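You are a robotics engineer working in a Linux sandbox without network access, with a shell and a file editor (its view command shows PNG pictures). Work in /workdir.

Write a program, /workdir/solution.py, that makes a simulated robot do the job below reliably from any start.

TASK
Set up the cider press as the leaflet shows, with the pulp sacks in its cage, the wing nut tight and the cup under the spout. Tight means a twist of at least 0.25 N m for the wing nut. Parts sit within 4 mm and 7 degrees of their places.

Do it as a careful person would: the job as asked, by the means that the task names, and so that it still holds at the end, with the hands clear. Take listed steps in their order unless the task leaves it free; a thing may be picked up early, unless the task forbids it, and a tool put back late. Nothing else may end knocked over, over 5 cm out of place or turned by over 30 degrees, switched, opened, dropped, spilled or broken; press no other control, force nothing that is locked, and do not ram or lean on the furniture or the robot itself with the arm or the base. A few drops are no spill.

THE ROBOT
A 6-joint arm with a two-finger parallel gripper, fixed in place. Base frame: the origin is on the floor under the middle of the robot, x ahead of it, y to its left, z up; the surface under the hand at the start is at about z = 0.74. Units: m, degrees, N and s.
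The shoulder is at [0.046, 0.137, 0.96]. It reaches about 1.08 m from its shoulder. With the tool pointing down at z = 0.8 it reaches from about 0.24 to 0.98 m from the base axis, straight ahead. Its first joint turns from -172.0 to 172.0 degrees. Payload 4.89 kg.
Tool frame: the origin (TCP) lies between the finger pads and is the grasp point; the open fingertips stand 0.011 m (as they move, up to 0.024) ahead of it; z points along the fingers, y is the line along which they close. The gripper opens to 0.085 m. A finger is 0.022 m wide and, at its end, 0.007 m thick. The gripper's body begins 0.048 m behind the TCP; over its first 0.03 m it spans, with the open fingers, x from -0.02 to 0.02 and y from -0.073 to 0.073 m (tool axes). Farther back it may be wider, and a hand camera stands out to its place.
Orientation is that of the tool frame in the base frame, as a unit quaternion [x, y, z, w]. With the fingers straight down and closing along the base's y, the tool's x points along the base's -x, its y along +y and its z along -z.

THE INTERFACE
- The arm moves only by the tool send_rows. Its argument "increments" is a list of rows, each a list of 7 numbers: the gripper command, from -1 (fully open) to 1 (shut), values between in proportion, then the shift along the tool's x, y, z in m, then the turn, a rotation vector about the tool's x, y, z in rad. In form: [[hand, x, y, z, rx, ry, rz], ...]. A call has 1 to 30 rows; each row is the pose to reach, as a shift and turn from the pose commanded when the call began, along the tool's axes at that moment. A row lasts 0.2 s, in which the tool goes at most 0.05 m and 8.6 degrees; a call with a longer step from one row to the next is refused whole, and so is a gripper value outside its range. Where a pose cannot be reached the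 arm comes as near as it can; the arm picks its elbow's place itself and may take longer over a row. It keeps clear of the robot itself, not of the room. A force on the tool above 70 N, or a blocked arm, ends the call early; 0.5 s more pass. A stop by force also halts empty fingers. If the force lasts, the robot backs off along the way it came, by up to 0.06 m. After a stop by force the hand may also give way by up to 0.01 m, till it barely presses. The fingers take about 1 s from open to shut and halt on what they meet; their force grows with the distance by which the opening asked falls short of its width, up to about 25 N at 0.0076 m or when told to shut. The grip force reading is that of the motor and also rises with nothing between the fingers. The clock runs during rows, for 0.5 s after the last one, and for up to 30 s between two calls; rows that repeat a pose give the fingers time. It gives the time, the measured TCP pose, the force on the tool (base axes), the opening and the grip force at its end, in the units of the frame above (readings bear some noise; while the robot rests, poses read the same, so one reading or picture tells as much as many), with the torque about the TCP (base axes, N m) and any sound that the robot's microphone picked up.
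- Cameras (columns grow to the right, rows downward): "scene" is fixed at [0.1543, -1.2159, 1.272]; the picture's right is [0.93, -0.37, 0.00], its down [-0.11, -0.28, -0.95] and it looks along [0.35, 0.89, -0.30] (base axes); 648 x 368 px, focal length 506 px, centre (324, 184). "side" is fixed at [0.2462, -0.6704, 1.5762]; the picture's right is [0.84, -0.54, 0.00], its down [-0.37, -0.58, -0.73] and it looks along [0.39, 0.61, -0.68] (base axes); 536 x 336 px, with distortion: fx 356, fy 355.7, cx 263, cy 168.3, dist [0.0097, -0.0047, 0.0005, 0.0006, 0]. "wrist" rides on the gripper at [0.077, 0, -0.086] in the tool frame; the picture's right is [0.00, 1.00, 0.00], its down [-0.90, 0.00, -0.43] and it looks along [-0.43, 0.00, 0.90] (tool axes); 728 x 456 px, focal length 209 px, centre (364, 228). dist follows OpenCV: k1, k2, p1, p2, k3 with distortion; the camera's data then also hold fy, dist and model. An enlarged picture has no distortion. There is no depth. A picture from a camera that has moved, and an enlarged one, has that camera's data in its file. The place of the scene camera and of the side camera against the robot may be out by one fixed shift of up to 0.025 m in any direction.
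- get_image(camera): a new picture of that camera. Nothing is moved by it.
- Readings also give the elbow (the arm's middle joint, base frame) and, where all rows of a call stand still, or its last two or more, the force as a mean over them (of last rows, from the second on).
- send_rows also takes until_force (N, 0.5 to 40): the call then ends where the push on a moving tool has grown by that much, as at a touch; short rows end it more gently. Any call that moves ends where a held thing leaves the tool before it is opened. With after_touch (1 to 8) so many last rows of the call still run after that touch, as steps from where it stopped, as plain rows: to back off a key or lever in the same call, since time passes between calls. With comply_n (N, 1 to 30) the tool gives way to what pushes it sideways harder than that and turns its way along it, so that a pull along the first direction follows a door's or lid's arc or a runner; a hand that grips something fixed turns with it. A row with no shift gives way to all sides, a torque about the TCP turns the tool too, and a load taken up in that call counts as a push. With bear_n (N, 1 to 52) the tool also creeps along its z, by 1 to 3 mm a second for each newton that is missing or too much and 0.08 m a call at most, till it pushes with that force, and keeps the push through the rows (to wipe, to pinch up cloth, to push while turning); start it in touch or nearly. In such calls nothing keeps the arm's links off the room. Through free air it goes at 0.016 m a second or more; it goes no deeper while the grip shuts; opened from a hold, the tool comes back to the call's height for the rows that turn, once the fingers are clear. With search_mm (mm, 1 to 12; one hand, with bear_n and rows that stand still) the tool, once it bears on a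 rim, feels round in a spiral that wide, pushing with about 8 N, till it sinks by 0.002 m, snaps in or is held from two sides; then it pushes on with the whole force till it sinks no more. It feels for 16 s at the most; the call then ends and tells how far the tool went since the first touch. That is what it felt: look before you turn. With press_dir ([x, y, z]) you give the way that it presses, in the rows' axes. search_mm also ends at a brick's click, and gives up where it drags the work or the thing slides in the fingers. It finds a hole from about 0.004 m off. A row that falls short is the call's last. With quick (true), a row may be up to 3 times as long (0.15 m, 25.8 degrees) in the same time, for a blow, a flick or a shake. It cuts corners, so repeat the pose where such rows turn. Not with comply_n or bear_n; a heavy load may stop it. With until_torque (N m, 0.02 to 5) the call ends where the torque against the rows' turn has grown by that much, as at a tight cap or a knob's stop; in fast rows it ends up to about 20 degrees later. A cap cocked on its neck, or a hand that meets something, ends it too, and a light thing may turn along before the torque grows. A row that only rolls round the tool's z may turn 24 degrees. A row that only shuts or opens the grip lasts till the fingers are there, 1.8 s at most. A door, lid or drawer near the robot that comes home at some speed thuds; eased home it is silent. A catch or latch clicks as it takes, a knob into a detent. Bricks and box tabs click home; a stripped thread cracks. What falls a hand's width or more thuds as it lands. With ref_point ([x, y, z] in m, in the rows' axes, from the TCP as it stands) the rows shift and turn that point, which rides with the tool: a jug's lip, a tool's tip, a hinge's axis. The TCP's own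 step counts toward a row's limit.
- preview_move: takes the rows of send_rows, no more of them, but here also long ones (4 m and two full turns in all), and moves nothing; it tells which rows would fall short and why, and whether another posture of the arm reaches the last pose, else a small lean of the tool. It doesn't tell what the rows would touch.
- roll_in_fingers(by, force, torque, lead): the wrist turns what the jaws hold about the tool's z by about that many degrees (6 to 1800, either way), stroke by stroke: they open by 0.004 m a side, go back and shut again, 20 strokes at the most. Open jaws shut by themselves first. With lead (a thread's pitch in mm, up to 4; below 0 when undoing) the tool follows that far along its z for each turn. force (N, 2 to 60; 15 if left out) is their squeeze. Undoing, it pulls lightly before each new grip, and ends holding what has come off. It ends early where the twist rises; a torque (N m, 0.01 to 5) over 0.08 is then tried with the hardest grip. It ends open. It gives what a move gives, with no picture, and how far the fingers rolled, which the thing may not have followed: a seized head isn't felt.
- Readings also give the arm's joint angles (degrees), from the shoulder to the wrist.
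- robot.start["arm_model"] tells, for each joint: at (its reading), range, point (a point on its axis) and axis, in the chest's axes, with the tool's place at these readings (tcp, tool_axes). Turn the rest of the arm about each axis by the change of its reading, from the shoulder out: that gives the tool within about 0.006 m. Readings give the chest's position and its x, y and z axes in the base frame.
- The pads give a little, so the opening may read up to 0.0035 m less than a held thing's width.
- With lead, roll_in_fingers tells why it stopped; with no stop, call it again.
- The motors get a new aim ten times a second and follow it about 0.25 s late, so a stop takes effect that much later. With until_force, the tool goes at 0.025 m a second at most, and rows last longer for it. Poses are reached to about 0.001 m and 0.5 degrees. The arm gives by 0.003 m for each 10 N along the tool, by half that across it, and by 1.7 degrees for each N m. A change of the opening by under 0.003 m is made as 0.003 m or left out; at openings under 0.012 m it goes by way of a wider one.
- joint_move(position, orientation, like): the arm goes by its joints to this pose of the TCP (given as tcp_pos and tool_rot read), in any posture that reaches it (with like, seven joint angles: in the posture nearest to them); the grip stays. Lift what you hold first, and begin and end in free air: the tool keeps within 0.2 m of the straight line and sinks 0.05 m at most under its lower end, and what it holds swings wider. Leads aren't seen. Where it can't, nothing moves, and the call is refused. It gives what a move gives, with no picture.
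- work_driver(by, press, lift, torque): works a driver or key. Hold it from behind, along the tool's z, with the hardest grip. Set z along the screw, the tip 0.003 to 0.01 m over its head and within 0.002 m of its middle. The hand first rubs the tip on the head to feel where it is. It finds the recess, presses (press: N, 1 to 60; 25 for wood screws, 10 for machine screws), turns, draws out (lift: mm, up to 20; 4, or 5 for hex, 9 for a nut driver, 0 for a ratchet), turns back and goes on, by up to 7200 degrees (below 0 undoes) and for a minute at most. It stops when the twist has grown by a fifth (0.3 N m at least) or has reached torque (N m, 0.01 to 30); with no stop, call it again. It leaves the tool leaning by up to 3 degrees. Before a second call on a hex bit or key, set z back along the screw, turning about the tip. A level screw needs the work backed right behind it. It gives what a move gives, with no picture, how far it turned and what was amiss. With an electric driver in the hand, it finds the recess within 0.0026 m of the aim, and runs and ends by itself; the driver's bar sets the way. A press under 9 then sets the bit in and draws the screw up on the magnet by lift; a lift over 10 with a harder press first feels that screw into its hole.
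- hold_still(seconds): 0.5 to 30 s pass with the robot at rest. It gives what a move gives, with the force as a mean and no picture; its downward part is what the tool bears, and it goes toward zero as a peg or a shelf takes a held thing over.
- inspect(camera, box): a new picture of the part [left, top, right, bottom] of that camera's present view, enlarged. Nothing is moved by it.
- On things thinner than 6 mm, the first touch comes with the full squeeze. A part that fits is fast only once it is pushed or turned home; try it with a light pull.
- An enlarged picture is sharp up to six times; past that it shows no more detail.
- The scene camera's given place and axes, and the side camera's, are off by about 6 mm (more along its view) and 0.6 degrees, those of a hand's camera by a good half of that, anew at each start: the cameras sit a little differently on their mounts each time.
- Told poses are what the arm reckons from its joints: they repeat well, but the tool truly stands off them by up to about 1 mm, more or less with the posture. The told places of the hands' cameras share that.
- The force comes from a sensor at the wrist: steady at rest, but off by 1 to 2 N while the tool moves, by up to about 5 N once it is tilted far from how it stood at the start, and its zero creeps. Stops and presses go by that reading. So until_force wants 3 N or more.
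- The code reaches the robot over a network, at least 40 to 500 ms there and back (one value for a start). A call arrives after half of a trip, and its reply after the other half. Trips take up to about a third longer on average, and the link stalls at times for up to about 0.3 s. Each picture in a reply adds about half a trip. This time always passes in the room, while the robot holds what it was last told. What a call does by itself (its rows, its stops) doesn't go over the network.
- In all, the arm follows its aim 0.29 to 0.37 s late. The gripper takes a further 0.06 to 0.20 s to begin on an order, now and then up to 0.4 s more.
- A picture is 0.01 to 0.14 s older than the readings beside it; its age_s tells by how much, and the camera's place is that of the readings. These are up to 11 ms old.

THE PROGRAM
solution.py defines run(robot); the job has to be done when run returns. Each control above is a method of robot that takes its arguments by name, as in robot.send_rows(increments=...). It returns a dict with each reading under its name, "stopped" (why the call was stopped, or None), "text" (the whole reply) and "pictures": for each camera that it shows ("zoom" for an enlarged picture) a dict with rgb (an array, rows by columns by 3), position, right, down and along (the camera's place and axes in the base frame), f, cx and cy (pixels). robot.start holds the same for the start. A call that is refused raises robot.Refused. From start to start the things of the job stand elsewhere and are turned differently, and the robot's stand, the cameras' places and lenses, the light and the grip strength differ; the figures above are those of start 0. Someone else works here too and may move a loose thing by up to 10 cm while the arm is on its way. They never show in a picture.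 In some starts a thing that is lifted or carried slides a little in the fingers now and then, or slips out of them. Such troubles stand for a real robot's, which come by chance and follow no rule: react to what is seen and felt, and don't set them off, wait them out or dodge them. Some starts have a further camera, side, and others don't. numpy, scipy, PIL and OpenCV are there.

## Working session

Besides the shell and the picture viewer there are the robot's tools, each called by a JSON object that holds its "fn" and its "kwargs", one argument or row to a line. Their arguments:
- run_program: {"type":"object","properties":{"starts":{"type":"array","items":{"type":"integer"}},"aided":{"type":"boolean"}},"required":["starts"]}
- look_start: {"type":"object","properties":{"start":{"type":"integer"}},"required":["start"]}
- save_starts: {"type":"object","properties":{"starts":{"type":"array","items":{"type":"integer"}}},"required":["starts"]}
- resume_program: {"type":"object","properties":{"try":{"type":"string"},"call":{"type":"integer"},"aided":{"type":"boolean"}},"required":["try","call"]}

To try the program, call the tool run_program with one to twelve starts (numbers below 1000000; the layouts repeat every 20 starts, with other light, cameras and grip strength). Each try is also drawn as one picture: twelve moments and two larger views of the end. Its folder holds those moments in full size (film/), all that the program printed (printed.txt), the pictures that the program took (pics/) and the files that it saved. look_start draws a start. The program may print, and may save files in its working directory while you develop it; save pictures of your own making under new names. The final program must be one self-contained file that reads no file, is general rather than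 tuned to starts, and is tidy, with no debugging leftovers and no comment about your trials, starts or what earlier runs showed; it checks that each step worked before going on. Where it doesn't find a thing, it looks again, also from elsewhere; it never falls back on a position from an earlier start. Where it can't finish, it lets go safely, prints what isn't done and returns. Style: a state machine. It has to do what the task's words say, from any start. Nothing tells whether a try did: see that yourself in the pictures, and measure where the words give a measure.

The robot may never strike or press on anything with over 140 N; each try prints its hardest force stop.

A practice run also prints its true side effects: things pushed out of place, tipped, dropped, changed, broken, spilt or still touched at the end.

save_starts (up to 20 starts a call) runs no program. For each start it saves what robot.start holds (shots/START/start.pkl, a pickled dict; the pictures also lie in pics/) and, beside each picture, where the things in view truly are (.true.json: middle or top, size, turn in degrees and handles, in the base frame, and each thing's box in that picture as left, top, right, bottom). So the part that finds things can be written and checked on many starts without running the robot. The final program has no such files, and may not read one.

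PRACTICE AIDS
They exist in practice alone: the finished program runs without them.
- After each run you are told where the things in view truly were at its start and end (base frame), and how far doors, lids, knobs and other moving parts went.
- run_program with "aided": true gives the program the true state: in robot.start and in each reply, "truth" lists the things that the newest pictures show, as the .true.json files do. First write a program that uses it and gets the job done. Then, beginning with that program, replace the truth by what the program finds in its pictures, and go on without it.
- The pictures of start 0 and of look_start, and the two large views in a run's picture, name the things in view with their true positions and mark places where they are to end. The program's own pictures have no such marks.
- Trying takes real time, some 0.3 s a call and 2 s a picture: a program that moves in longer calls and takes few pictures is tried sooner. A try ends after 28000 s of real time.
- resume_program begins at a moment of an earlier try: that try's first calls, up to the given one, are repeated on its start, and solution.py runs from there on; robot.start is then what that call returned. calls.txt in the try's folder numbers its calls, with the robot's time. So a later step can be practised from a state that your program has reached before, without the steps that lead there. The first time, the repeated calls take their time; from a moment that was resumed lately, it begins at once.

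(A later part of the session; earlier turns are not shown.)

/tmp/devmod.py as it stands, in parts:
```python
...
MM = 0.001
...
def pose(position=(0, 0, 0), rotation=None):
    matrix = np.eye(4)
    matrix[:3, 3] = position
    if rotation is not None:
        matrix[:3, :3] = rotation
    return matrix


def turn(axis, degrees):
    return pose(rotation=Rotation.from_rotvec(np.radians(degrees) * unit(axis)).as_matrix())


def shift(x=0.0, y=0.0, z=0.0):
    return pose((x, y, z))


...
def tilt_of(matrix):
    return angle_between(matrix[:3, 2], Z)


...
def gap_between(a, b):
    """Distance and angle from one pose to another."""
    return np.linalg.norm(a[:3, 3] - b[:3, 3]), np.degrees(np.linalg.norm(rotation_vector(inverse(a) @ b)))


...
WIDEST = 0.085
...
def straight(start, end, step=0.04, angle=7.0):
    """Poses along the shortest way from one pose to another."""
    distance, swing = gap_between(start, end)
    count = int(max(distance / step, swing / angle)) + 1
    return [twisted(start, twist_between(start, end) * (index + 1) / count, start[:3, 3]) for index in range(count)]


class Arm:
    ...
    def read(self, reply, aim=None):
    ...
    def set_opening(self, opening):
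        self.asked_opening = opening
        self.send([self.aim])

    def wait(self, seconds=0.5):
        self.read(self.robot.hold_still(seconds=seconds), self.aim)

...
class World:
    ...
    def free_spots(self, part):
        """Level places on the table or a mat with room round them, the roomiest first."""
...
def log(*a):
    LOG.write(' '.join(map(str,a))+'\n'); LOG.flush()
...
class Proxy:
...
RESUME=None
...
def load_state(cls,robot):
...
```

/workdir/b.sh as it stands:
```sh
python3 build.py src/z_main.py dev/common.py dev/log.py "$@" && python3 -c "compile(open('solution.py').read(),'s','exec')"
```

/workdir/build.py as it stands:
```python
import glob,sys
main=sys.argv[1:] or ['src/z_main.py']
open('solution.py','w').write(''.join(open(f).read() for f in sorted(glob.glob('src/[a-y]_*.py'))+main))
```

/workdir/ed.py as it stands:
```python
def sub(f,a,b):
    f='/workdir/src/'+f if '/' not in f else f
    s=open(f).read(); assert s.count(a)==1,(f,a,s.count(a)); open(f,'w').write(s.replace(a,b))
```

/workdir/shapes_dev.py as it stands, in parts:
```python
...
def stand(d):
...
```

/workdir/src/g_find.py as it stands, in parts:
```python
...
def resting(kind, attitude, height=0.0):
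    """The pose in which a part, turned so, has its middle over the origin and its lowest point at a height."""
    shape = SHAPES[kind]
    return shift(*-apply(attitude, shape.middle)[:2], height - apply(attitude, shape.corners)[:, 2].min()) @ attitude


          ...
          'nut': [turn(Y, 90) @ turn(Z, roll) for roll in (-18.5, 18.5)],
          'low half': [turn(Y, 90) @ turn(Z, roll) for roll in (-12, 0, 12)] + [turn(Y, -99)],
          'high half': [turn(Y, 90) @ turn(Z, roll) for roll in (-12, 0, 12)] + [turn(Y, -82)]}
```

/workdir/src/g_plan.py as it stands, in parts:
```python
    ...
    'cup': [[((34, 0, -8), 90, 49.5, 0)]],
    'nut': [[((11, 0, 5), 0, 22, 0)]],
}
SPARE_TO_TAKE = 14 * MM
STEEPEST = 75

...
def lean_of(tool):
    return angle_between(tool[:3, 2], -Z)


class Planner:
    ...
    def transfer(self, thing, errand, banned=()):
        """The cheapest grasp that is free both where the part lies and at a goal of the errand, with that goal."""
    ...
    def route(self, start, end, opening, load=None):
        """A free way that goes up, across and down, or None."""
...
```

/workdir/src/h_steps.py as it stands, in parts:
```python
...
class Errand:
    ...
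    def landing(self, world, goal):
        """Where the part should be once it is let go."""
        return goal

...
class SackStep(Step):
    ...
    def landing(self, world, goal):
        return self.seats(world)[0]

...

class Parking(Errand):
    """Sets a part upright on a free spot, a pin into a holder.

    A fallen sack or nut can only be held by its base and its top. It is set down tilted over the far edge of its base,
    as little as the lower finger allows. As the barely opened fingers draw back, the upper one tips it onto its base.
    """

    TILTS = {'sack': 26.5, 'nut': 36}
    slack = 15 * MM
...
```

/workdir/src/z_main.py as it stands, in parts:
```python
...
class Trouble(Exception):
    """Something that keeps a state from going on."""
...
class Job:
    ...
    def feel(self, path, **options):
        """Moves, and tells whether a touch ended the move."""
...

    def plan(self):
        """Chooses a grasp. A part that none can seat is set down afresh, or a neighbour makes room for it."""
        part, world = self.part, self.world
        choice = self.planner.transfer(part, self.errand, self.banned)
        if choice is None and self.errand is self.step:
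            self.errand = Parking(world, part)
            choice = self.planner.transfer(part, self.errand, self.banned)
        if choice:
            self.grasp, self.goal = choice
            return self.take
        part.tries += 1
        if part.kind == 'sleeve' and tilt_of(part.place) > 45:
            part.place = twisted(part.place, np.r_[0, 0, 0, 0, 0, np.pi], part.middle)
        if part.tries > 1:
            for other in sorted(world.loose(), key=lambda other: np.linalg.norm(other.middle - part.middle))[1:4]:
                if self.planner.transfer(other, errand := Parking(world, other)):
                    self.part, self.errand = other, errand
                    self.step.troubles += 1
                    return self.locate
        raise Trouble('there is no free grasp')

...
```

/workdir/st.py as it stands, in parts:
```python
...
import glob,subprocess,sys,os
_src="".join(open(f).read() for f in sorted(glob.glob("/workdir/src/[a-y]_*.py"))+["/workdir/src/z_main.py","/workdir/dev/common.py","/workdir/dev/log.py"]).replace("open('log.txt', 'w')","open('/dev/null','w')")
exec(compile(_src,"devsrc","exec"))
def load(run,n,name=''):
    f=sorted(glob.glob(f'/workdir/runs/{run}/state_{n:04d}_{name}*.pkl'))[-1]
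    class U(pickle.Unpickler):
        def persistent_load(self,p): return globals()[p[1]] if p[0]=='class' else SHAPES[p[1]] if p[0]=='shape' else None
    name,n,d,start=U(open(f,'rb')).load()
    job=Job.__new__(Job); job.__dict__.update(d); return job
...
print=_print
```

```bash
cd /workdir && python3 - <<'EOF'
from ed import sub
sub('g_find.py',"""          'low half': [turn(Y, 90) @ turn(Z, roll) for roll in (-12, 0, 12)] + [turn(Y, -99)],
          'high half': [turn(Y, 90) @ turn(Z, roll) for roll in (-12, 0, 12)] + [turn(Y, -82)]}
""","""          'low half': [turn(Y, 90) @ turn(Z, roll) for roll in (-10, 10)],
          'high half': [turn(Y, 90) @ turn(Z, roll) for roll in (-10, 10)]}
""")
sub('g_plan.py',"""    'nut': [[((11, 0, 5), 0, 22, 0)]],
""","""    'nut': [[((11, 0, 5), 0, 22, 0)]],
    'low half': [[((x, y, -7), 90, 7.6, 5) for x in (12, 58)] for y in (-69.8, 69.8)],
    'high half': [[((x, y, -7), 90, 7.6, 5) for x in (12, 58)] for y in (-69.8, 69.8)],
""")
sub('h_steps.py','''class Parking(Errand):''','''class Shifting(Errand):
    """Lays a fallen part on a free spot with its top toward the robot, from where the hand can stand it up."""

    slack = 15 * MM

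    def __init__(self, world, part):
        rests = [turn(Z, yaw) @ resting(part.kind, pose(rotation=part.place[:3, :3])) for yaw in range(0, 360, 30)]
        self.places = [shift(*spot) @ rest for spot in world.free_spots(part)[:4] for rest in rests if rest[0, 2] < -0.4]

    def goals(self, planner, grasp):
        return self.places


class Parking(Errand):''')
sub('z_main.py','''    def plan(self):
        """Chooses a grasp. A part that none can seat is set down afresh, or a neighbour makes room for it."""
        part, world = self.part, self.world
        choice = self.planner.transfer(part, self.errand, self.banned)
        if choice is None and self.errand is self.step:
            self.errand = Parking(world, part)
            choice = self.planner.transfer(part, self.errand, self.banned)
        if choice:
            self.grasp, self.goal = choice
            return self.take
''','''    def errands(self):
        """The errand at hand, and the detours that may lead up to it."""
        yield self.errand
        if self.errand is self.step:
            yield Parking(self.world, self.part)
            if tilt_of(self.part.place) > 45:
                yield Shifting(self.world, self.part)

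    def plan(self):
        """Chooses a grasp. A part that none can seat is set down afresh, or a neighbour makes room for it."""
        part, world = self.part, self.world
        for errand in self.errands():
            if choice := self.planner.transfer(part, errand, self.banned):
                self.step.troubles += errand is not self.errand
                self.errand, (self.grasp, self.goal) = errand, choice
                return self.take
''')
EOF
cat > t19.py <<'EOF'
exec(open('st.py').read())
for run,m,P in pickle.load(open('fallen.pkl','rb'))[:2]:
    job=load(run,m,'recover'); W=job.world; T=job.part; T.place=P; PL=job.planner
    W.things=[t for t in W.things if 'half' not in t.kind or t is T]
    for i in range(3):
        for errand in (job.step,Parking(W,T),Shifting(W,T)):
            t0=time.process_time(); r=PL.transfer(T,errand)
            print(T.kind,(T.middle/MM).round(),type(errand).__name__,r and (r[0].tool[:3,3]/MM,round(lean_of(T.place@r[0].tool)),round(lean_of(r[1]@r[0].tool)),PL.route(T.place@r[0].tool,shift(z=.1)@r[1]@r[0].tool,r[0].width,(T,r[0])) is not None),f'{time.process_time()-t0:.0f}s')
            if r: T.place=errand.landing(W,r[1]); break
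        if errand is job.step: break
EOF
timeout 550 python3 -u t19.py | sed 's/  */ /g' | head -90
```

```text
low half [841. 375. 784.] CageStep None 2s
low half [841. 375. 784.] Parking None 0s
low half [841. 375. 784.] Shifting (array([-6.4, 72. , 8.8]), 18, 18, True) 0s
low half [582. 373. 793.] CageStep (array([ 30.3, -65. , 102.6]), 72, 20, True) 0s
high half [777. 411. 794.] CageStep None 2s
high half [777. 411. 794.] Parking None 0s
high half [777. 411. 794.] Shifting (array([-4.9, 71.7, 58. ]), 16, 16, True) 0s
high half [701. 434. 793.] CageStep None 0s
high half [701. 434. 793.] Parking (array([ -4.6, -71.7, 26. ]), 50, 40, True) 0s
high half [701. 434. 802.] CageStep (array([ 71.4, 3.2, 101.8]), 10, 10, True) 0s
```

```bash
cd /workdir && cat > dev/exp3.py <<'EOF'

import random
class Exp(Dev):
    """natural flow; some parts are dropped till they fall over"""
    left=None
    def rise(self):
        if self.left is None:
            random.seed(int(self.world.stand.place[0,3]*1e5))
            self.left={'spindle sleeve':3,random.choice(['low-eyed cage half','high-eyed cage half']):3,'left cage pin':2,'wing nut':3,'cup':2}
        part=self.part; name=self.step.name
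        if self.load and tilt_of(part.place)>45: self.left[name]=0
        if not self.load or not self.left.get(name) or self.errand is not self.step or gap_between(self.arm.aim,self.taken_at)[0]>.01: return super().rise()
        self.left[name]-=1; self.step.troubles=0
        arm=self.arm; h=random.uniform(.09,.14)
        self.feel(straight(arm.aim,shift(z=h)@arm.aim,.02))
        self.load=None; part.place=self.origin
        arm.set_opening(min(arm.opening+.008,WIDEST)); arm.wait(1.5)
        raise Trouble(f'DROP {h/MM:.0f}')
def run(robot):
    job,state=load_state(Exp,Proxy(robot)) if RESUME else (Exp(Proxy(robot)),None)
    try: job.run(state)
    except Exception:
        log(traceback.format_exc()); print(traceback.format_exc()[-300:])
EOF
sh b.sh dev/exp3.py
```

```text
(no output)
```

{"fn": "run_program", "kwargs": {
  "starts": [68,71],
  "aided": true
}}

```text
start 68: the program ran to its end; ended at 802 s after 545 calls; force stops 0; side effects: cp cage low was dropped, not set down; cp sleeve was dropped, not set down; picture: runs/030_start68/film.png
truly, at the start (base frame, m): cider press stand middle [0.602, -0.001, 0.863], turned -89.0 degrees; drain disc middle [0.705, -0.21, 0.764], turned -90.0 degrees; spindle sleeve middle [0.671, 0.218, 0.794], turned -83.0 degrees; low eyed cage half middle [0.719, 0.34, 0.802], turned -90.0 degrees; high eyed cage half middle [0.602, 0.34, 0.802], turned -90.0 degrees; cage pin middle [0.749, 0.158, 0.798], turned -90.0 degrees; apple pulp sack middle [0.475, 0.421, 0.787], turned 13.0 degrees; half moon plank middle [0.564, -0.212, 0.767], turned -90.0 degrees; pressing block middle [0.484, -0.212, 0.765], turned 0.0 degrees; cage pin middle [0.699, 0.158, 0.798], turned -90.0 degrees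; apple pulp sack middle [0.43, 0.23, 0.783], turned -27.0 degrees; half moon plank middle [0.561, -0.362, 0.767], turned 98.0 degrees; pressing block middle [0.492, -0.351, 0.765], turned 176.0 degrees; thrust plate middle [0.73, -0.38, 0.763], turned -90.0 degrees; cider cup middle [0.589, 0.172, 0.776], turned 70.0 degrees; wing nut middle [0.644, -0.338, 0.768], turned -71.0 degrees
truly, at the end (base frame, m): cider press stand middle [0.602, -0.001, 0.863], turned -89.0 degrees; drain disc middle [0.634, -0.001, 0.842], turned -87.0 degrees; spindle sleeve middle [0.634, 0.0, 0.896], turned -114.0 degrees; low eyed cage half middle [0.863, 0.32, 0.782], turned -42.0 degrees; high eyed cage half middle [0.602, 0.34, 0.802], turned -90.0 degrees; cage pin middle [0.752, 0.159, 0.798], turned -83.0 degrees; apple pulp sack middle [0.475, 0.421, 0.787], turned 13.0 degrees; half moon plank middle [0.564, -0.212, 0.767], turned -90.0 degrees; pressing block middle [0.484, -0.212, 0.765], turned 0.0 degrees; cage pin middle [0.699, 0.158, 0.798], turned -90.0 degrees; apple pulp sack middle [0.43, 0.23, 0.783], turned -27.0 degrees; half moon plank middle [0.561, -0.362, 0.767], turned 98.0 degrees; pressing block middle [0.492, -0.351, 0.765], turned 176.0 degrees; thrust plate middle [0.73, -0.38, 0.763], turned -90.0 degrees; cider cup middle [0.589, 0.172, 0.776], turned 70.0 degrees; wing nut middle [0.644, -0.338, 0.768], turned -71.0 degrees
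spindle sleeve: DROP 102
spindle sleeve: DROP 119
spindle sleeve: DROP 133
low-eyed cage half: DROP 133
low-eyed cage half: DROP 126
low-eyed cage half: there is no free grasp
Not done: the low-eyed cage half is not in place; the high-eyed cage half is not in place; the left cage pin is not in place; the right cage pin is not in place; the far pulp sack is not in place; the near pulp sack is not in place; the far plank is not in place; the near plank is not in place; the left block is not in place; the right block is not in place; the thrust plate is not in place; the wing nut is not in place; the cup is not in place; the wing nut is not tight

start 71: the program ran to its end; ended at 417 s after 249 calls; force stops 0; side effects: none; picture: runs/030_start71/film.png
truly, at the start (base frame, m): cider press stand middle [0.6, 0.145, 0.863], turned -90.0 degrees; drain disc middle [0.705, -0.06, 0.764], turned -90.0 degrees; spindle sleeve middle [0.728, 0.352, 0.794], turned -15.0 degrees; low eyed cage half middle [0.719, 0.49, 0.802], turned -90.0 degrees; high eyed cage half middle [0.608, 0.536, 0.802], turned -92.0 degrees; cage pin middle [0.749, 0.308, 0.798], turned -90.0 degrees; apple pulp sack middle [0.463, 0.536, 0.787], turned 128.0 degrees; half moon plank middle [0.564, -0.062, 0.767], turned -90.0 degrees; pressing block middle [0.484, -0.062, 0.765], turned 0.0 degrees; cage pin middle [0.699, 0.308, 0.798], turned -90.0 degrees; apple pulp sack middle [0.497, 0.373, 0.787], turned -90.0 degrees; half moon plank middle [0.564, -0.228, 0.767], turned -90.0 degrees; pressing block middle [0.385, -0.118, 0.753], turned -88.0 degrees; thrust plate middle [0.731, -0.28, 0.763], turned -65.0 degrees; cider cup middle [0.575, 0.31, 0.776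], turned -90.0 degrees; wing nut middle [0.64, -0.23, 0.768], turned -90.0 degrees
truly, at the end (base frame, m): cider press stand middle [0.539, 0.156, 0.863], turned -89.0 degrees; drain disc middle [0.705, -0.06, 0.764], turned -90.0 degrees; spindle sleeve middle [0.728, 0.352, 0.794], turned -15.0 degrees; low eyed cage half middle [0.719, 0.49, 0.802], turned -90.0 degrees; high eyed cage half middle [0.608, 0.536, 0.802], turned -92.0 degrees; cage pin middle [0.749, 0.308, 0.798], turned -90.0 degrees; apple pulp sack middle [0.463, 0.536, 0.787], turned 128.0 degrees; half moon plank middle [0.564, -0.062, 0.767], turned -90.0 degrees; pressing block middle [0.484, -0.062, 0.765], turned 0.0 degrees; cage pin middle [0.699, 0.308, 0.798], turned -90.0 degrees; apple pulp sack middle [0.497, 0.373, 0.787], turned -90.0 degrees; half moon plank middle [0.564, -0.228, 0.767], turned -90.0 degrees; pressing block middle [0.385, -0.118, 0.753], turned -88.0 degrees; thrust plate middle [0.731, -0.28, 0.763], turned -65.0 degrees; cider cup middle [0.575, 0.31, 0.776], turned -90.0 degrees; wing nut middle [0.64, -0.23, 0.768], turned -90.0 degrees
drain disc: the stand does not match its model
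Not done: the drain disc is not in place; the spindle sleeve is not in place; the low-eyed cage half is not in place; the high-eyed cage half is not in place; the left cage pin is not in place; the right cage pin is not in place; the far pulp sack is not in place; the near pulp sack is not in place; the far plank is not in place; the near plank is not in place; the left block is not in place; the right block is not in place; the thrust plate is not in place; the wing nut is not in place; the cup is not in place; the wing nut is not tight
```

```bash
cd /workdir && wc -l src/*.py && ls runs | tail -20 && grep '^>>' runs/030_start71/log.txt | head -80
```

```text
    87 src/a_head.py
   123 src/b_solid.py
    34 src/c_hand.py
    97 src/c_models.py
   191 src/d_vision.py
   165 src/e_arm.py
   107 src/f_world.py
   227 src/g_find.py
   183 src/g_plan.py
   196 src/h_steps.py
   582 src/z_main.py
  1992 total
022_start45
023_start45
024_start43
025_start45
026_start49
026_start57
026_start58
026_start65
027_start60
027_start63
027_start66
027_start79
028_start60
028_start63
028_start66
028_start79
029_start62
029_start64
030_start68
030_start71
>>! drain disc: the stand does not match its model
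>>! Not done: the drain disc is not in place; the spindle sleeve is not in place; the low-eyed cage half is not in place; the high-eyed cage half is not in place; the left cage pin is not in place; the right cage pin is not in place; the far pulp sack is not in place; the near pulp sack is not in place; the far plank is not in place; the near plank is not in place; the left block is not in place; the right block is not in place; the thrust plate is not in place; the wing nut is not in place; the cup is not in place; the wing nut is not tight
```

```bash
cd /workdir && cat src/z_main.py && cat src/g_find.py
```

```text
# ---------------------------------------------------------------------------------------------------------------
# The job
# ---------------------------------------------------------------------------------------------------------------

FAINT, CLEAR = 0.14, 0.18
TIGHT = 0.42
HALVES = ('low half', 'high half')
JOSTLED = {'low half': HALVES, 'high half': HALVES, 'pin': HALVES, 'sack': ('sack',) + HALVES,
           'plank': ('plank',) + HALVES, 'block': ('block',)}
MOST_TROUBLES, MOST_CORRECTIONS, MOST_STROKES = 12, 6, 24


class Trouble(Exception):
    """Something that keeps a state from going on."""


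def surroundings(thing, margin=25 * MM):
    return np.vstack([thing.corners + offset for offset in margin * np.vstack([np.eye(3), -np.eye(3)])])


class Job:
    """A state machine: each state is a method that returns the next one."""

    def __init__(self, robot):
        self.robot, self.arm = robot, Arm(robot)
        self.steps = leaflet()
        self.world = self.planner = None
        self.step = self.steps[0]
        self.errand = self.part = self.grasp = self.origin = self.taken_at = self.goal = self.load = None
        self.views, self.banned = [], []
        self.strokes = 0
        self.nut_tight = False

    def run(self):
        state = self.find_stand
        while state:
            state = self.attempt(state)

    def attempt(self, state):
        """Runs a state and gives the next. Trouble leads to recovery, and too much of it in one step to the end."""
        try:
            following = state()
        except (Trouble, self.robot.Refused) as trouble:
            print(f'{self.step.name}: {trouble}')
            self.step.troubles += 1
            following = {self.find_stand: self.find_stand, self.give_up: self.report}.get(state, self.recover)
        if self.step.troubles >= MOST_TROUBLES and following not in (None, self.report):
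            return self.give_up
        return following

    # Moving

    def feel(self, path, **options):
        """Moves, and tells whether a touch ended the move."""
        stopped = self.arm.follow(path, **options)
        if self.load and (self.arm.opening < self.grasp.width / 2 or 'left the tool' in (stopped or '')):
            place = self.arm.tool @ inverse(self.grasp.tool)
            below = self.origin, self.errand.landing(self.world, self.goal), shift(z=self.world.table - place[2, 3]) @ place
            self.part.place = next(spot for spot in below if np.hypot(*(spot - place)[:2, 3]) < 0.03)
            self.load = None
            raise Trouble('the part has slipped out of the fingers')
        if not stopped and 'bear_n' not in options and gap_between(self.arm.tool, path[-1])[0] > 8 * MM:
            raise Trouble('a pose is out of reach')
        return bool(stopped)

    def follow(self, path, **options):
        if self.feel(path, **options):
            raise Trouble('the hand has met something')

    def go(self, tool):
        """Goes up, across and down to a pose; the way down among the things is felt. Tells whether there is a way."""
        legs = self.planner.route(self.arm.aim, tool, self.arm.opening, self.load)
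        if legs is None or not self.arm.reaches(sum(legs, [])):
            return False
        clear = self.planner.raised(tool, self.arm.opening, self.planner.safe_height(tool), self.load)
        for leg, options in ((legs[0], {}), (legs[1], {}), ([clear], {}), ([tool], {'until_force': 6})):
            if max(np.divide(gap_between(self.arm.tool, leg[-1]), (2 * MM, 1))) > 1:
                self.follow(leg, **options)
        return True

    def rise(self):
        """Feels straight up till it is clear of the things. If something holds it back, it returns and tells so."""
        start = self.arm.aim
        top = self.planner.raised(start, self.arm.opening, self.planner.safe_height(start), self.load)
        if top[2, 3] > start[2, 3] + MM and self.feel(straight(start, top, 5 * MM), until_force=12):
            self.feel(straight(self.arm.aim, start, 3 * MM), until_force=12)
            return False
        return True

    def lower(self, tool):
        """Feels straight down to a pose, slowly at first and at last, and tells how far above it the tool stops."""
        start, height = self.arm.aim, self.arm.aim[2, 3] - tool[2, 3]
        path = []
        while height > 0:
            gentle = height < 24 * MM or len(path) < 14
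            height = max(0.0, height - (1.2 if gentle else 5) * MM)
            path.append(shift(z=height) @ tool)
        self.feel(path or [start], until_force=4)
        return self.arm.tool[2, 3] - tool[2, 3]

    def ease_in(self, tool):
        """Lowers the part to its goal, and where it catches on an edge, feels round for the way on."""
        errand, centre, lowest = self.errand, np.zeros(3), np.inf
        ring = list(arc(1.3 * MM, 0, 0, 300, 6)) + list(arc(2.6 * MM, 0, 20, 340, 9))
        offsets = [centre]
        while offsets:
            offset = centre + offsets.pop(0)
            target = shift(*offset - errand.overrun * Z) @ tool
            self.feel([shift(z=self.arm.aim[2, 3] - target[2, 3]) @ target], until_force=8)
            height = self.lower(target) - errand.overrun
            if height < errand.slack:
                return
            if height < lowest - 3 * MM:
                centre, lowest, offsets = offset, height, list(ring)
            elif height < 10 * MM and len(offsets) < len(ring) - 4 and errand.overrun:
                return
            self.feel([shift(z=2.5 * MM) @ self.arm.aim])
        raise Trouble('the part catches on its way down')

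    def let_go(self):
        """Opens the fingers a little, after lowering what they hold onto whatever is below it."""
        arm = self.arm
        if self.load:
            self.lower(shift(z=self.world.table - arm.aim[2, 3]) @ arm.aim)
            self.part.place, self.load = arm.tool @ inverse(self.grasp.tool), None
        if arm.asked_opening == 0:
            arm.set_opening(min(arm.opening + 6 * MM, WIDEST))

    # Looking

    def look(self, points, distance, lean, bearing, yaw=0):
        """A picture of the points from the best free viewpoint of this kind, or None."""
        for tool in viewpoints((points.min(0) + points.max(0)) / 2, distance, lean, bearing, yaw):
            if self.planner.free(tool, self.arm.opening, None, 30 * MM) and self.go(tool):
                return self.arm.picture(points)
        return None

    def looks(self, points, distance, angles, count):
        """Pictures from the first so many of the viewpoints that can be reached."""
        views = list(itertools.islice(filter(None, (self.look(points, distance, *kind) for kind in angles)), count))
        if len(views) < 2:
            raise Trouble('there is no free viewpoint')
        return views

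    def look_closely(self, things):
        thing = things[0]
        side = (1 if self.arm.tool[1, 3] < thing.middle[1] else -1) * (-1) ** thing.tries
        angles = [(24, 65 * side), (24, -65 * side), (30, 0), (15, 120 * side), (15, -120 * side), (0, 0)]
        return self.looks(np.vstack([surroundings(each) for each in things]), 0.27, angles, 2 + (thing.tries > 0))

    def look_over(self, patch):
        swing = 25 * wrapped(self.step.troubles, 3)
        angles = [(18, 80 + swing, -90), (25, swing, -90), (18, swing - 80, -90), (10, 180, -90), (20, 45), (20, -45)]
        return self.looks(patch + 0.02 * Z, 0.9 * np.ptp(patch, axis=0).max(), angles, 3)

    def confirm(self, thing, views, least=CLEAR, **options):
        """Fits a thing anew where it is thought to be, and tells whether it is there."""
        place, score = recognition(views, thing.kind, thing.place, self.world.bodies(thing), **options)
        if score >= least:
            thing.place = place
        return score >= least

    def settle(self, thing, step):
        """Measures a part that stands at its seat more finely, with its height and its tilt taken as known."""
        height, guess = step.seats(self.world)[0][2, 3], step.guess(self.world, thing, self.views)
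        level = shift(*apply(guess, thing.shape.middle)[:2], height) @ resting(thing.kind, turn(Z, yaw_of(guess)))
        place, score = recognition(self.views, thing.kind, level, self.world.bodies(thing), reaches=(4, 2, 1),
                                   prior=stiffness((5, 5, 0.2), (0.1, 0.1, 5)))
        if score >= FAINT:
            thing.place = place

    def wants_correction(self, thing, step):
        """Whether a part that is down is too far from its seat. A pin that is down is held by the cage's eyes."""
        self.settle(thing, step)
        allowed = 1 if thing.kind == 'pin' else 0.7 if thing.corrections else 0.6
        if step.miss(self.world, thing) <= allowed:
            return False
        thing.corrections += 1
        return thing.corrections <= MOST_CORRECTIONS

    def renew(self, sweeps):
        """Forgets the loose parts that are no longer where they were, and looks for all that are missing."""
        world = self.world
        for sweep, thing in itertools.product(sweeps, world.loose()):
            if thing in world.things and sweep.covers(thing.middle) and not self.confirm(thing, sweep.views, FAINT):
                world.things.remove(thing)
        for kind in SYMMETRY:
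            kinds = ('holder', 'pin') if kind == 'housed pin' else (kind,)
            wanted = max(1, sum(step.kind == kinds[-1] for step in self.steps))
            while max(len(world.of_kind(each)) for each in kinds) < wanted:
                score, place = best_match(kind, sweeps, world)
                if score < FAINT:
                    break
                world.things += [Thing(each, place) for each in kinds]

    def holds(self):
        """Two fits of the part in the fingers, each a grasp and a score: close to the grasp known, and anywhere."""
        part = self.part
        part.place = self.arm.tool @ inverse(self.grasp.tool)
        view = self.arm.picture(surroundings(part, 10 * MM))
        expected, axes = view.tool @ inverse(self.grasp.tool), view.tool[:3, :3]
        fits = (recognition([view], part.kind, expected, (), 0.2, reaches=reaches, prior=stiffness(shifts, turns, axes))
                for reaches, shifts, turns in (((3, 2, 1), (0.8, 0.5, 0.8), (2, 1.5, 3)),
                                               ((10, 6, 3, 2, 1), (8, 0.7, 8), (2, 10, 4))))
        return [(Grasp(inverse(place) @ view.tool, self.grasp.width), score) for place, score in fits]

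    def measure_hold(self):
        """Finds how the part sits in the fingers, and tells whether it could be made out.

        That it has slid is believed only where a second picture, with another background, shows the same.
        """
        (grasp, score), (slid, better) = self.holds()
        if better > 1.3 * score or score < FAINT:
            self.follow([shift(z=0.025) @ self.arm.aim], until_force=8)
            (close, again), (slid_too, better_too) = self.holds()
            if better + better_too > 1.3 * (score + again) and gap_between(slid.tool, slid_too.tool)[0] < 2.5 * MM:
                grasp, score = slid_too, max(better, better_too)
            elif again > score:
                grasp, score = close, again
        if score >= FAINT:
            self.grasp, self.load = grasp, (self.part, grasp)
        return score >= FAINT

    def stand_in_place(self):
        stand = self.world.stand
        view, others = self.arm.picture(surroundings(stand, 0)), self.world.bodies(stand)
        (_, support), (place, better) = (fit([view], stand.shape, stand.place, others, reaches=(reach, 3, 1.5),
                                             prior=stiffness((doubt, doubt, 0.3), (0.1, 0.1, doubt)))
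                                         for reach, doubt in ((3, 0.3), (8, 8)))
        return support > 0.1 and (better < 1.3 * support or gap_between(place, stand.place)[0] < 6 * MM)

    # States: finding things

    def find_stand(self):
        """Finds the stand, and with it the camera's true seat on the hand."""
        arm, table = self.arm, 0.74
        self.world, arm.mount = None, CAMERA_MOUNT
        self.follow([shift(z=max(0.0, 1.2 - arm.tool[2, 3])) @ arm.tool])
        for x, y in np.roll([(0.68, 0.07), (0.62, -0.15), (0.62, 0.3)], -self.step.troubles, axis=0):
            self.follow(arm.kinematics.between(arm.tool, shift(x, y, 1.22) @ TOOL_DOWN))
            stand = spot_stand([arm.picture()], box((0.4, 1), (y - 0.45, y + 0.45), (table,)), table)
            if stand is not None:
                break
        else:
            raise Trouble('the stand is not to be seen')
        self.planner = Planner(World(stand), arm.kinematics)
        points = apply(stand, box((-0.17, 0.11), (-0.11, 0.11), (0, 0.25)))
        views = self.looks(points, 0.35, ((35, 80, 90), (38, 0, 0), (30, -70, -90), (20, 40, 0), (20, -40, 0)), 3)
        trusts = [0.05] * len(views)
        stand, arm.mount, _ = calibrate(views, trusts, SHAPES['stand'], stand)
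        for roll in (-135, -45, 45, 135):
            if self.go(arm.kinematics.rolled(apply(stand, (0, 0, SPINDLE_TIP + 0.04)), -Z, roll)):
                views.append(arm.picture(points))
                trusts.append(0.4)
        stand, arm.mount, support = calibrate(views, trusts, SHAPES['stand'], stand)
        if support < 0.15:
            raise Trouble('the stand does not match its model')
        self.world = World(stand)
        self.planner = Planner(self.world, arm.kinematics)
        return self.survey

    def survey(self):
        """Looks over the mats on both sides of the stand."""
        world, sweeps = self.world, []
        for side, behind in ((-1, 'leaflet'), (1, 'cloth')):
            middle = world.stand.place @ shift(-0.02, 0.29 * side)
            patch = apply(middle, box((-0.33, 0.23), (-0.22, 0.22), (0,)))
            sweeps.append(Sweep(self.look_over(patch), patch, world.table))
            if not world.of_kind(behind):
                mat, _ = fit(sweeps[-1].views, SHAPES['mat'], middle, reaches=(25, 12, 5, 2),
                             prior=stiffness((30, 30, 0.01), (0.05, 0.05, 5)))
                world.things += [Thing('mat', mat), Thing(behind, mat)]
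        self.renew(sweeps)
        return self.next_step

    def search(self):
        """Looks for a part round the place where it was last known, and then on the whole table."""
        if self.part in self.world.things:
            self.world.things.remove(self.part)
        known = len(self.world.loose())
        patch = box((-0.2, 0.2), (-0.18, 0.18), (0,)) + np.r_[self.part.middle[:2], self.world.table]
        self.renew([Sweep(self.look_over(patch), patch, self.world.table)])
        self.step.troubles += 1
        return self.next_step if len(self.world.loose()) > known else self.survey

    def next_step(self):
        done = {thing.step for thing in self.world.things}
        if self.world.of_kind('nut') and not self.world.loose('nut') and not self.nut_tight:
< truncated lines 291-548 >
...lace, self.world.bodies(stand), prior=level)
        if support < 0.15:
            place = spot_stand(views, box((-0.15, 0.15), (-0.15, 0.15), (0,)) + stand.middle, self.world.table)
            if place is None:
                raise Trouble('the stand is not to be seen')
            place, _ = fit(views, stand.shape, place, prior=level)
        if max(np.divide(gap_between(place, stand.place), (2 * MM, 1))) > 1:
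            self.world.move_stand(place)
        return self.next_step

    def withdraw(self):
        self.arm.asked_opening = WIDEST
        self.follow([self.planner.raised(self.arm.aim, WIDEST, self.world.table + 0.3)])
        return self.report

    def give_up(self):
        """Sets down whatever is held and lifts the hand clear."""
        if self.world:
            self.let_go()
            self.rise()
        return self.report

    def report(self):
        seated = {thing.step: thing for thing in self.world.things} if self.world else {}
        undone = [f'the {step.name} is not in place' for step in self.steps
                  if step not in seated or step.kind not in ('pin', 'nut') and step.miss(self.world, seated[step]) > 1]
        if not self.nut_tight:
            undone.append('the wing nut is not tight')
        elif self.world.of_kind('nut')[0].place[2, 3] > self.world.table + NUT_SEAT + 4 * MM:
            undone.append('the wing nut binds above its seat')
        print('Not done: ' + '; '.join(undone) if undone else 'The press is set up.')


def run(robot):
    Job(robot).run()


# ---------------------------------------------------------------------------------------------------------------
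# Searching the table
# ---------------------------------------------------------------------------------------------------------------

CELL, TILE, DIRECTIONS = 3 * MM, 40, 8

# Each paint's brightness, redness and yellowness, on the scale of View.blurred, and how far they may stray.
PAINTS = {'wood': ((5.1, 0.31, 0.43), (0.5, 0.14, 0.12)), 'sack': ((5.25, 0.21, 0.43), (0.5, 0.14, 0.13)),
          'brown': ((4.45, 0.42, 0.38), (0.5, 0.16, 0.16)), 'red': ((4.1, 1.05, 0.15), (0.6, 0.4, 0.15)),
          'brass': ((4.8, 0.32, 0.66), (0.6, 0.16, 0.18)), 'steel': ((5.05, 0.1, 0.1), (0.6, 0.12, 0.12)),
          'cream': ((5.2, 0.13, 0.15), (0.5, 0.12, 0.12)), 'black': ((3.9, 0.15, 0.12), (0.55, 0.2, 0.2))}


def likeness(colours, paint):
    red, green, blue = np.moveaxis(colours, -1, 0)
    usual, stray = PAINTS[paint]
    return np.exp(-0.5 * np.sum(((np.stack([green, red - green, green - blue], -1) - usual) / stray) ** 2, -1))


def paint_match(views, shape, place, others=()):
    """How well the pictures show a model's paints where they should, from 0 to 1."""
    colours, paints = [np.zeros((0, 3))], [shape.paints[:0]]
    for view in views:
        eye = apply(inverse(place), view.camera[:3, 3])
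        index = np.flatnonzero(np.sum(unit(eye - shape.skin) * shape.skin_normals, 1) > 0.35)
        index = index[::1 + len(index) // 500]
        index = index[~shape.hides(shape.skin[index], eye)]
        index = index[view.unhidden(apply(place, shape.skin[index]), others)]
        if len(index):
            colours.append(view.sample(view.project(apply(place, shape.skin[index]))[0][None], 1)[0])
            paints.append(shape.paints[index])
    colours, paints = np.vstack(colours), np.concatenate(paints)
    shares = [likeness(colours[paints == paint], paint).mean() for paint in PAINTS if np.sum(paints == paint) > 3]
    return np.prod(shares) ** (1 / len(shares)) if shares else 0.0


# How light the sackcloth is on a sack's flat side and on its round side, row by row from the top.
STAINS = ('537764775388 843322779763 522153332231 631443221226 255527425956 298788356523',
          '834454696445 625873466553 124851346464 233434124435 572025312536 598559943665')


def right_way_up(views, place):
    """A sack has the same shape either way up. Of its two poses, this is the one in which its stains match."""
    y, z = np.meshgrid(np.arange(-44, 45, 8), np.arange(55, 14, -8))
    outward = np.stack([np.cos(y / 42.5), np.sin(y / 42.5), 0 * y], -1)
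    sides = (np.stack([15.7 + 0 * y, y, z], -1), -X), (59.5 * outward + np.stack([1.2 + 0 * y, 0 * y, z], -1), outward)

    def match(guess):
        total = 0.0
        for view, ((points, normals), rows) in itertools.product(views, zip(sides, STAINS)):
            pixels, depths = view.project(apply(guess, points * MM))
            facing = np.sum(unit(apply(inverse(guess), view.camera[:3, 3]) - points * MM) * normals, -1) > 0.4
            shades = view.sample(pixels, 2.5 * MM * view.focal / depths.mean())[..., 2]
            stains = np.array([list(row) for row in rows.split()], float) - 4.5
            total += np.sum(facing * (shades - shades.mean(0)) * stains)
        return total

    return max(place, place @ shift(z=70 * MM) @ turn(X, 180), key=match)


def sack_in_cage(views, seat, others):
    """The level pose near its seat at which the rim of a sack's top best parts light from dark."""
    shape, half, reach = SHAPES['sack'], 80, 22
    top = shape.points[:, 2] > shape.bounds[1, 2] - 0.1 * MM
    rim, inward = shape.points[top] - shape.middle, -unit((shape.sides[0] + shape.sides[1])[top] * (1, 1, 0))
    x, y = np.mgrid[-half:half + 1, -half:half + 1] * MM + shape.middle[:2, None, None]
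    cells, slopes = apply(seat, np.stack([x, y, 0 * x + shape.bounds[1, 2]], -1)), 0
    for view in views:
        slope = np.array(np.gradient(view.sample(view.project(cells)[0], 1)[..., 1]))
        slopes += view.unhidden(cells.reshape(-1, 3), others).reshape(x.shape) * slope / (np.hypot(*slope) + 0.06)
    windows = sliding_window_view(slopes, (2 * reach + 1,) * 2, axis=(1, 2))
    turns, contrasts = [turn(Z, yaw) for yaw in range(-30, 31)], []
    for yaw in turns:
        i, j = np.round(apply(yaw, rim)[:, :2] / MM).astype(int).T + half - reach
        contrasts.append(np.einsum('nk,knij->ij', apply(yaw, inward)[:, :2], windows[:, i, j]))
    best, i, j = np.unravel_index(np.argmax(contrasts), np.shape(contrasts))
    middle = shape.middle + np.array([i - reach, j - reach, 0]) * MM
    return seat @ shift(*middle) @ turns[best] @ shift(*-shape.middle)


def edge_maps(view, scale):
    """For each direction, how near each pixel lies to a clear edge that faces that way, beyond mere chance."""
    image = view.blurred(0.6 * MM / scale)
    dx, dy = (cv2.Sobel(image, cv2.CV_32F, *order) / 4 for order in ((1, 0), (0, 1)))
    xx, yy, xy = (dx * dx).sum(2), (dy * dy).sum(2), (dx * dy).sum(2)
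    facing, slope = 0.5 * np.arctan2(2 * xy, xx - yy), np.hypot(xx - yy, 2 * xy) ** 0.5
    rows, columns = np.indices(slope.shape, np.float32)
    ahead, behind = (cv2.remap(slope, columns + side * np.cos(facing), rows + side * np.sin(facing), cv2.INTER_LINEAR)
                     for side in (1, -1))
    strength = (slope >= ahead) * (slope > behind) * slope ** 2 / (slope ** 2 + 0.08 ** 2)
    brush = cv2.getStructuringElement(cv2.MORPH_ELLIPSE, (2 * round(2.5 * MM / scale) + 1,) * 2)
    maps = []
    for direction in np.arange(DIRECTIONS) * np.pi / DIRECTIONS:
        near = cv2.dilate(strength * np.cos(facing - np.float32(direction)) ** 12, brush)
        maps.append(cv2.GaussianBlur(near, (0, 0), 1.5 * MM / scale) - 0.6 * cv2.blur(near, (round(0.03 / scale),) * 2))
    return (120 * np.array(maps)).astype(np.int8)


@functools.cache
def rough_outline(kind, direction):
    index = SHAPES[kind].outline(SHAPES[kind].middle + 0.4 * unit(direction))
    return index[np.linspace(0, len(index) - 1, 64).astype(int)]


class Sweep:
    """Tries a model at every cell of a patch of the table, against the edges in several pictures."""

    def __init__(self, views, corners, floor, radius=0.115, height=0.205):
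        self.views, self.low, self.high = views, np.r_[corners.min(0)[:2], floor], corners.max(0)
        self.border, levels = round(radius / CELL), round(height / CELL) + 1
        self.tiles = np.ceil(np.ptp(corners, axis=0)[:2] / CELL / TILE).astype(int)
        x, y = (np.arange(-self.border, count * TILE + self.border) for count in self.tiles)
        cells = np.stack(np.meshgrid(x, y, 0, indexing='ij'), -1)[:, :, 0] * CELL + self.low
        self.windows = []
        for view in views:
            maps = edge_maps(view, view.project(corners.mean(0))[1] / view.focal)
            volume = np.zeros((DIRECTIONS, levels, len(x), len(y)), np.int8)
            for level in range(levels):
                pixels = view.project(cells + level * CELL * Z)[0].round().astype(int)
                inside = view.contains(pixels)
                volume[:, level, inside] = maps[:, pixels[inside][:, 1], pixels[inside][:, 0]]
            self.windows.append(sliding_window_view(volume, (TILE, TILE), axis=(2, 3)))

    def covers(self, point):
        return np.all((point[:2] > self.low[:2]) & (point[:2] < self.high[:2]))

    def scores(self, kind, place):
        """The match at each cell, for a pose that has the model's middle over the origin and the floor at z = 0."""
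        shape, total = SHAPES[kind], np.zeros((self.tiles[0], TILE, self.tiles[1], TILE), np.int16)
        tiles = np.array(list(np.ndindex(*self.tiles)))
        centres = self.low + np.c_[tiles + 0.5, np.zeros(len(tiles))] * TILE * CELL
        for view, windows in zip(self.views, self.windows):
            sights = unit(view.camera[:3, 3] - centres - apply(place, shape.middle)) @ place[:3, :3]
            index = np.array([rough_outline(kind, tuple(sight)) for sight in np.round(5 * sights)])
            points, tangents = apply(place, shape.points[index]), shape.tangents[index] @ place[:3, :3].T
            along = view.project(centres[:, None] + points + MM * tangents)[0] - view.project(centres[:, None] + points)[0]
            facing = np.round(np.arctan2(along[..., 0], -along[..., 1]) * DIRECTIONS / np.pi).astype(int) % DIRECTIONS
            for (i, j), directions, (x, y, z) in zip(tiles, facing, np.round(points / CELL).astype(int).swapaxes(1, 2)):
                total[i, :, j] += windows[directions, z, x + self.border + i * TILE, y + self.border + j * TILE].sum(
                    0, dtype=np.int16)
        return total.reshape(self.tiles * TILE)

    def guesses(self, kind, places, taken, count):
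        """The best poses among those given, at cells that are apart and not within one of the things taken."""
        scores = np.array([self.scores(kind, place) for place in places])
        best, which = scores.max(0), scores.argmax(0)
        peaks = np.argwhere(best == maximum_filter(best, 7))
        found = []
        for i, j in peaks[np.argsort(-best[tuple(peaks.T)])][:8 * count]:
            place = shift(*self.low + (i * CELL, j * CELL, 0)) @ places[which[i, j]]
            if len(found) < count and not any(thing.overlaps(SHAPES[kind], place) for thing in taken):
                found.append(place)
        return found


def resting(kind, attitude, height=0.0):
    """The pose in which a part, turned so, has its middle over the origin and its lowest point at a height."""
    shape = SHAPES[kind]
    return shift(*-apply(attitude, shape.middle)[:2], height - apply(attitude, shape.corners)[:, 2].min()) @ attitude


def resting_poses(kind):
    """The poses in which a part may lie on the table or a mat: as usual, tilted over a mat's edge, or fallen."""
    yaws = [turn(Z, yaw) for yaw in range(0, 360, 5)]
    distinct = yaws[:len(yaws) // SYMMETRY[kind]]
    tilts = [turn(yaw[:3, 0], 10) for yaw in yaws[::12]]
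    groups = [[resting(kind, yaw, height) for yaw in distinct for height in (0, MAT_TOP)],
              [resting(kind, tilt @ yaw) for yaw in distinct[::2] for tilt in tilts]]
    return groups + [[resting(kind, yaw @ attitude, height) for yaw in yaws[::2] for height in (0, MAT_TOP)]
                     for attitude in FALLEN.get(kind, ())]


class Backdrop:
    """Stands in for a known body, and rules out what is seen in front of it as well as behind."""

    def __init__(self, shape):
        self.shape, self.middle, self.radius = shape, shape.middle, shape.radius

    def hides(self, points, eye, grow):
        return self.shape.hides(eye + 3 * (points - eye), eye, grow + 2 * MM)


def recognition(views, kind, place, others, least_paint=0.0, **options):
    """Fits a model. Gives its pose and a score from its edges and its paint, which glare may spoil."""
    place, support = fit(views, SHAPES[kind], place, others, **options)
    return place, support * max(paint_match(views, SHAPES[kind], place, others), least_paint) ** 0.5


def best_match(kind, sweeps, world):
    """The best match for a part where nothing else is known to lie: its score and its pose."""
    shape, taken = SHAPES[kind], [thing for thing in world.things if thing.kind not in ('table', 'mat', 'cloth')]
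    others = [(Backdrop(body), place) for body, place in world.bodies()]

    def tried(sweep, guess):
        place, score = recognition(sweep.views, kind, guess, others, most=150, in_sight=0.6)
        height = apply(place, shape.corners)[:, 2].min() - sweep.low[2]
        plausible = (-6 * MM < height < MAT_TOP + 6 * MM and angle_between(place[2, :3], guess[2, :3]) < 22
                     and not any(thing.overlaps(shape, place) for thing in taken))
        return score * plausible, place, sweep

    matches = [tried(sweep, guess) for sweep, places in itertools.product(sweeps, resting_poses(kind))
               for guess in sweep.guesses(kind, places, taken, 4)]
    if 'half' in kind:
        matches += [tried(sweep, place @ turn(Z, slats * 20)) for slats in (-2, -1, 1, 2)
                    for _, place, sweep in sorted(matches, key=lambda match: -match[0])[:3]]
    return max(matches, key=lambda match: match[0], default=(0, None))[:2]


def spot_stand(views, corners, table):
    """The stand's rough pose on a patch of the table, or None."""
    sweep = Sweep(views, corners, table, radius=0.17, height=0.25)
    guesses = sweep.guesses('stand', [resting('stand', turn(Z, yaw)) for yaw in range(0, 360, 5)], [], 4)
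    place, support = max((fit(views, SHAPES['stand'], guess, reaches=(12, 6, 3),
                              prior=stiffness((20, 20, 0.1), (0.05, 0.05, 10))) for guess in guesses),
                         key=lambda match: match[1])
    return place if support > 0.2 else None


# The kinds of parts, the most distinct first, and in how many turns about its own axis each looks the same.
SYMMETRY = {'disc': 12, 'plate': 72, 'high half': 1, 'low half': 1, 'plank': 1, 'sack': 1, 'nut': 2, 'cup': 72,
            'block': 2, 'housed pin': 72, 'sleeve': 72, 'pin': 72, 'peg': 72}
FALLEN = {'sack': [turn(Y, -90), turn(Y, 90)], 'sleeve': [turn(Y, 90)], 'pin': [turn(Y, 88)], 'cup': [turn(Y, 86)],
          'nut': [turn(Y, 90) @ turn(Z, roll) for roll in (-18.5, 18.5)],
          'low half': [turn(Y, 90) @ turn(Z, roll) for roll in (-10, 10)],
          'high half': [turn(Y, 90) @ turn(Z, roll) for roll in (-10, 10)]}
```

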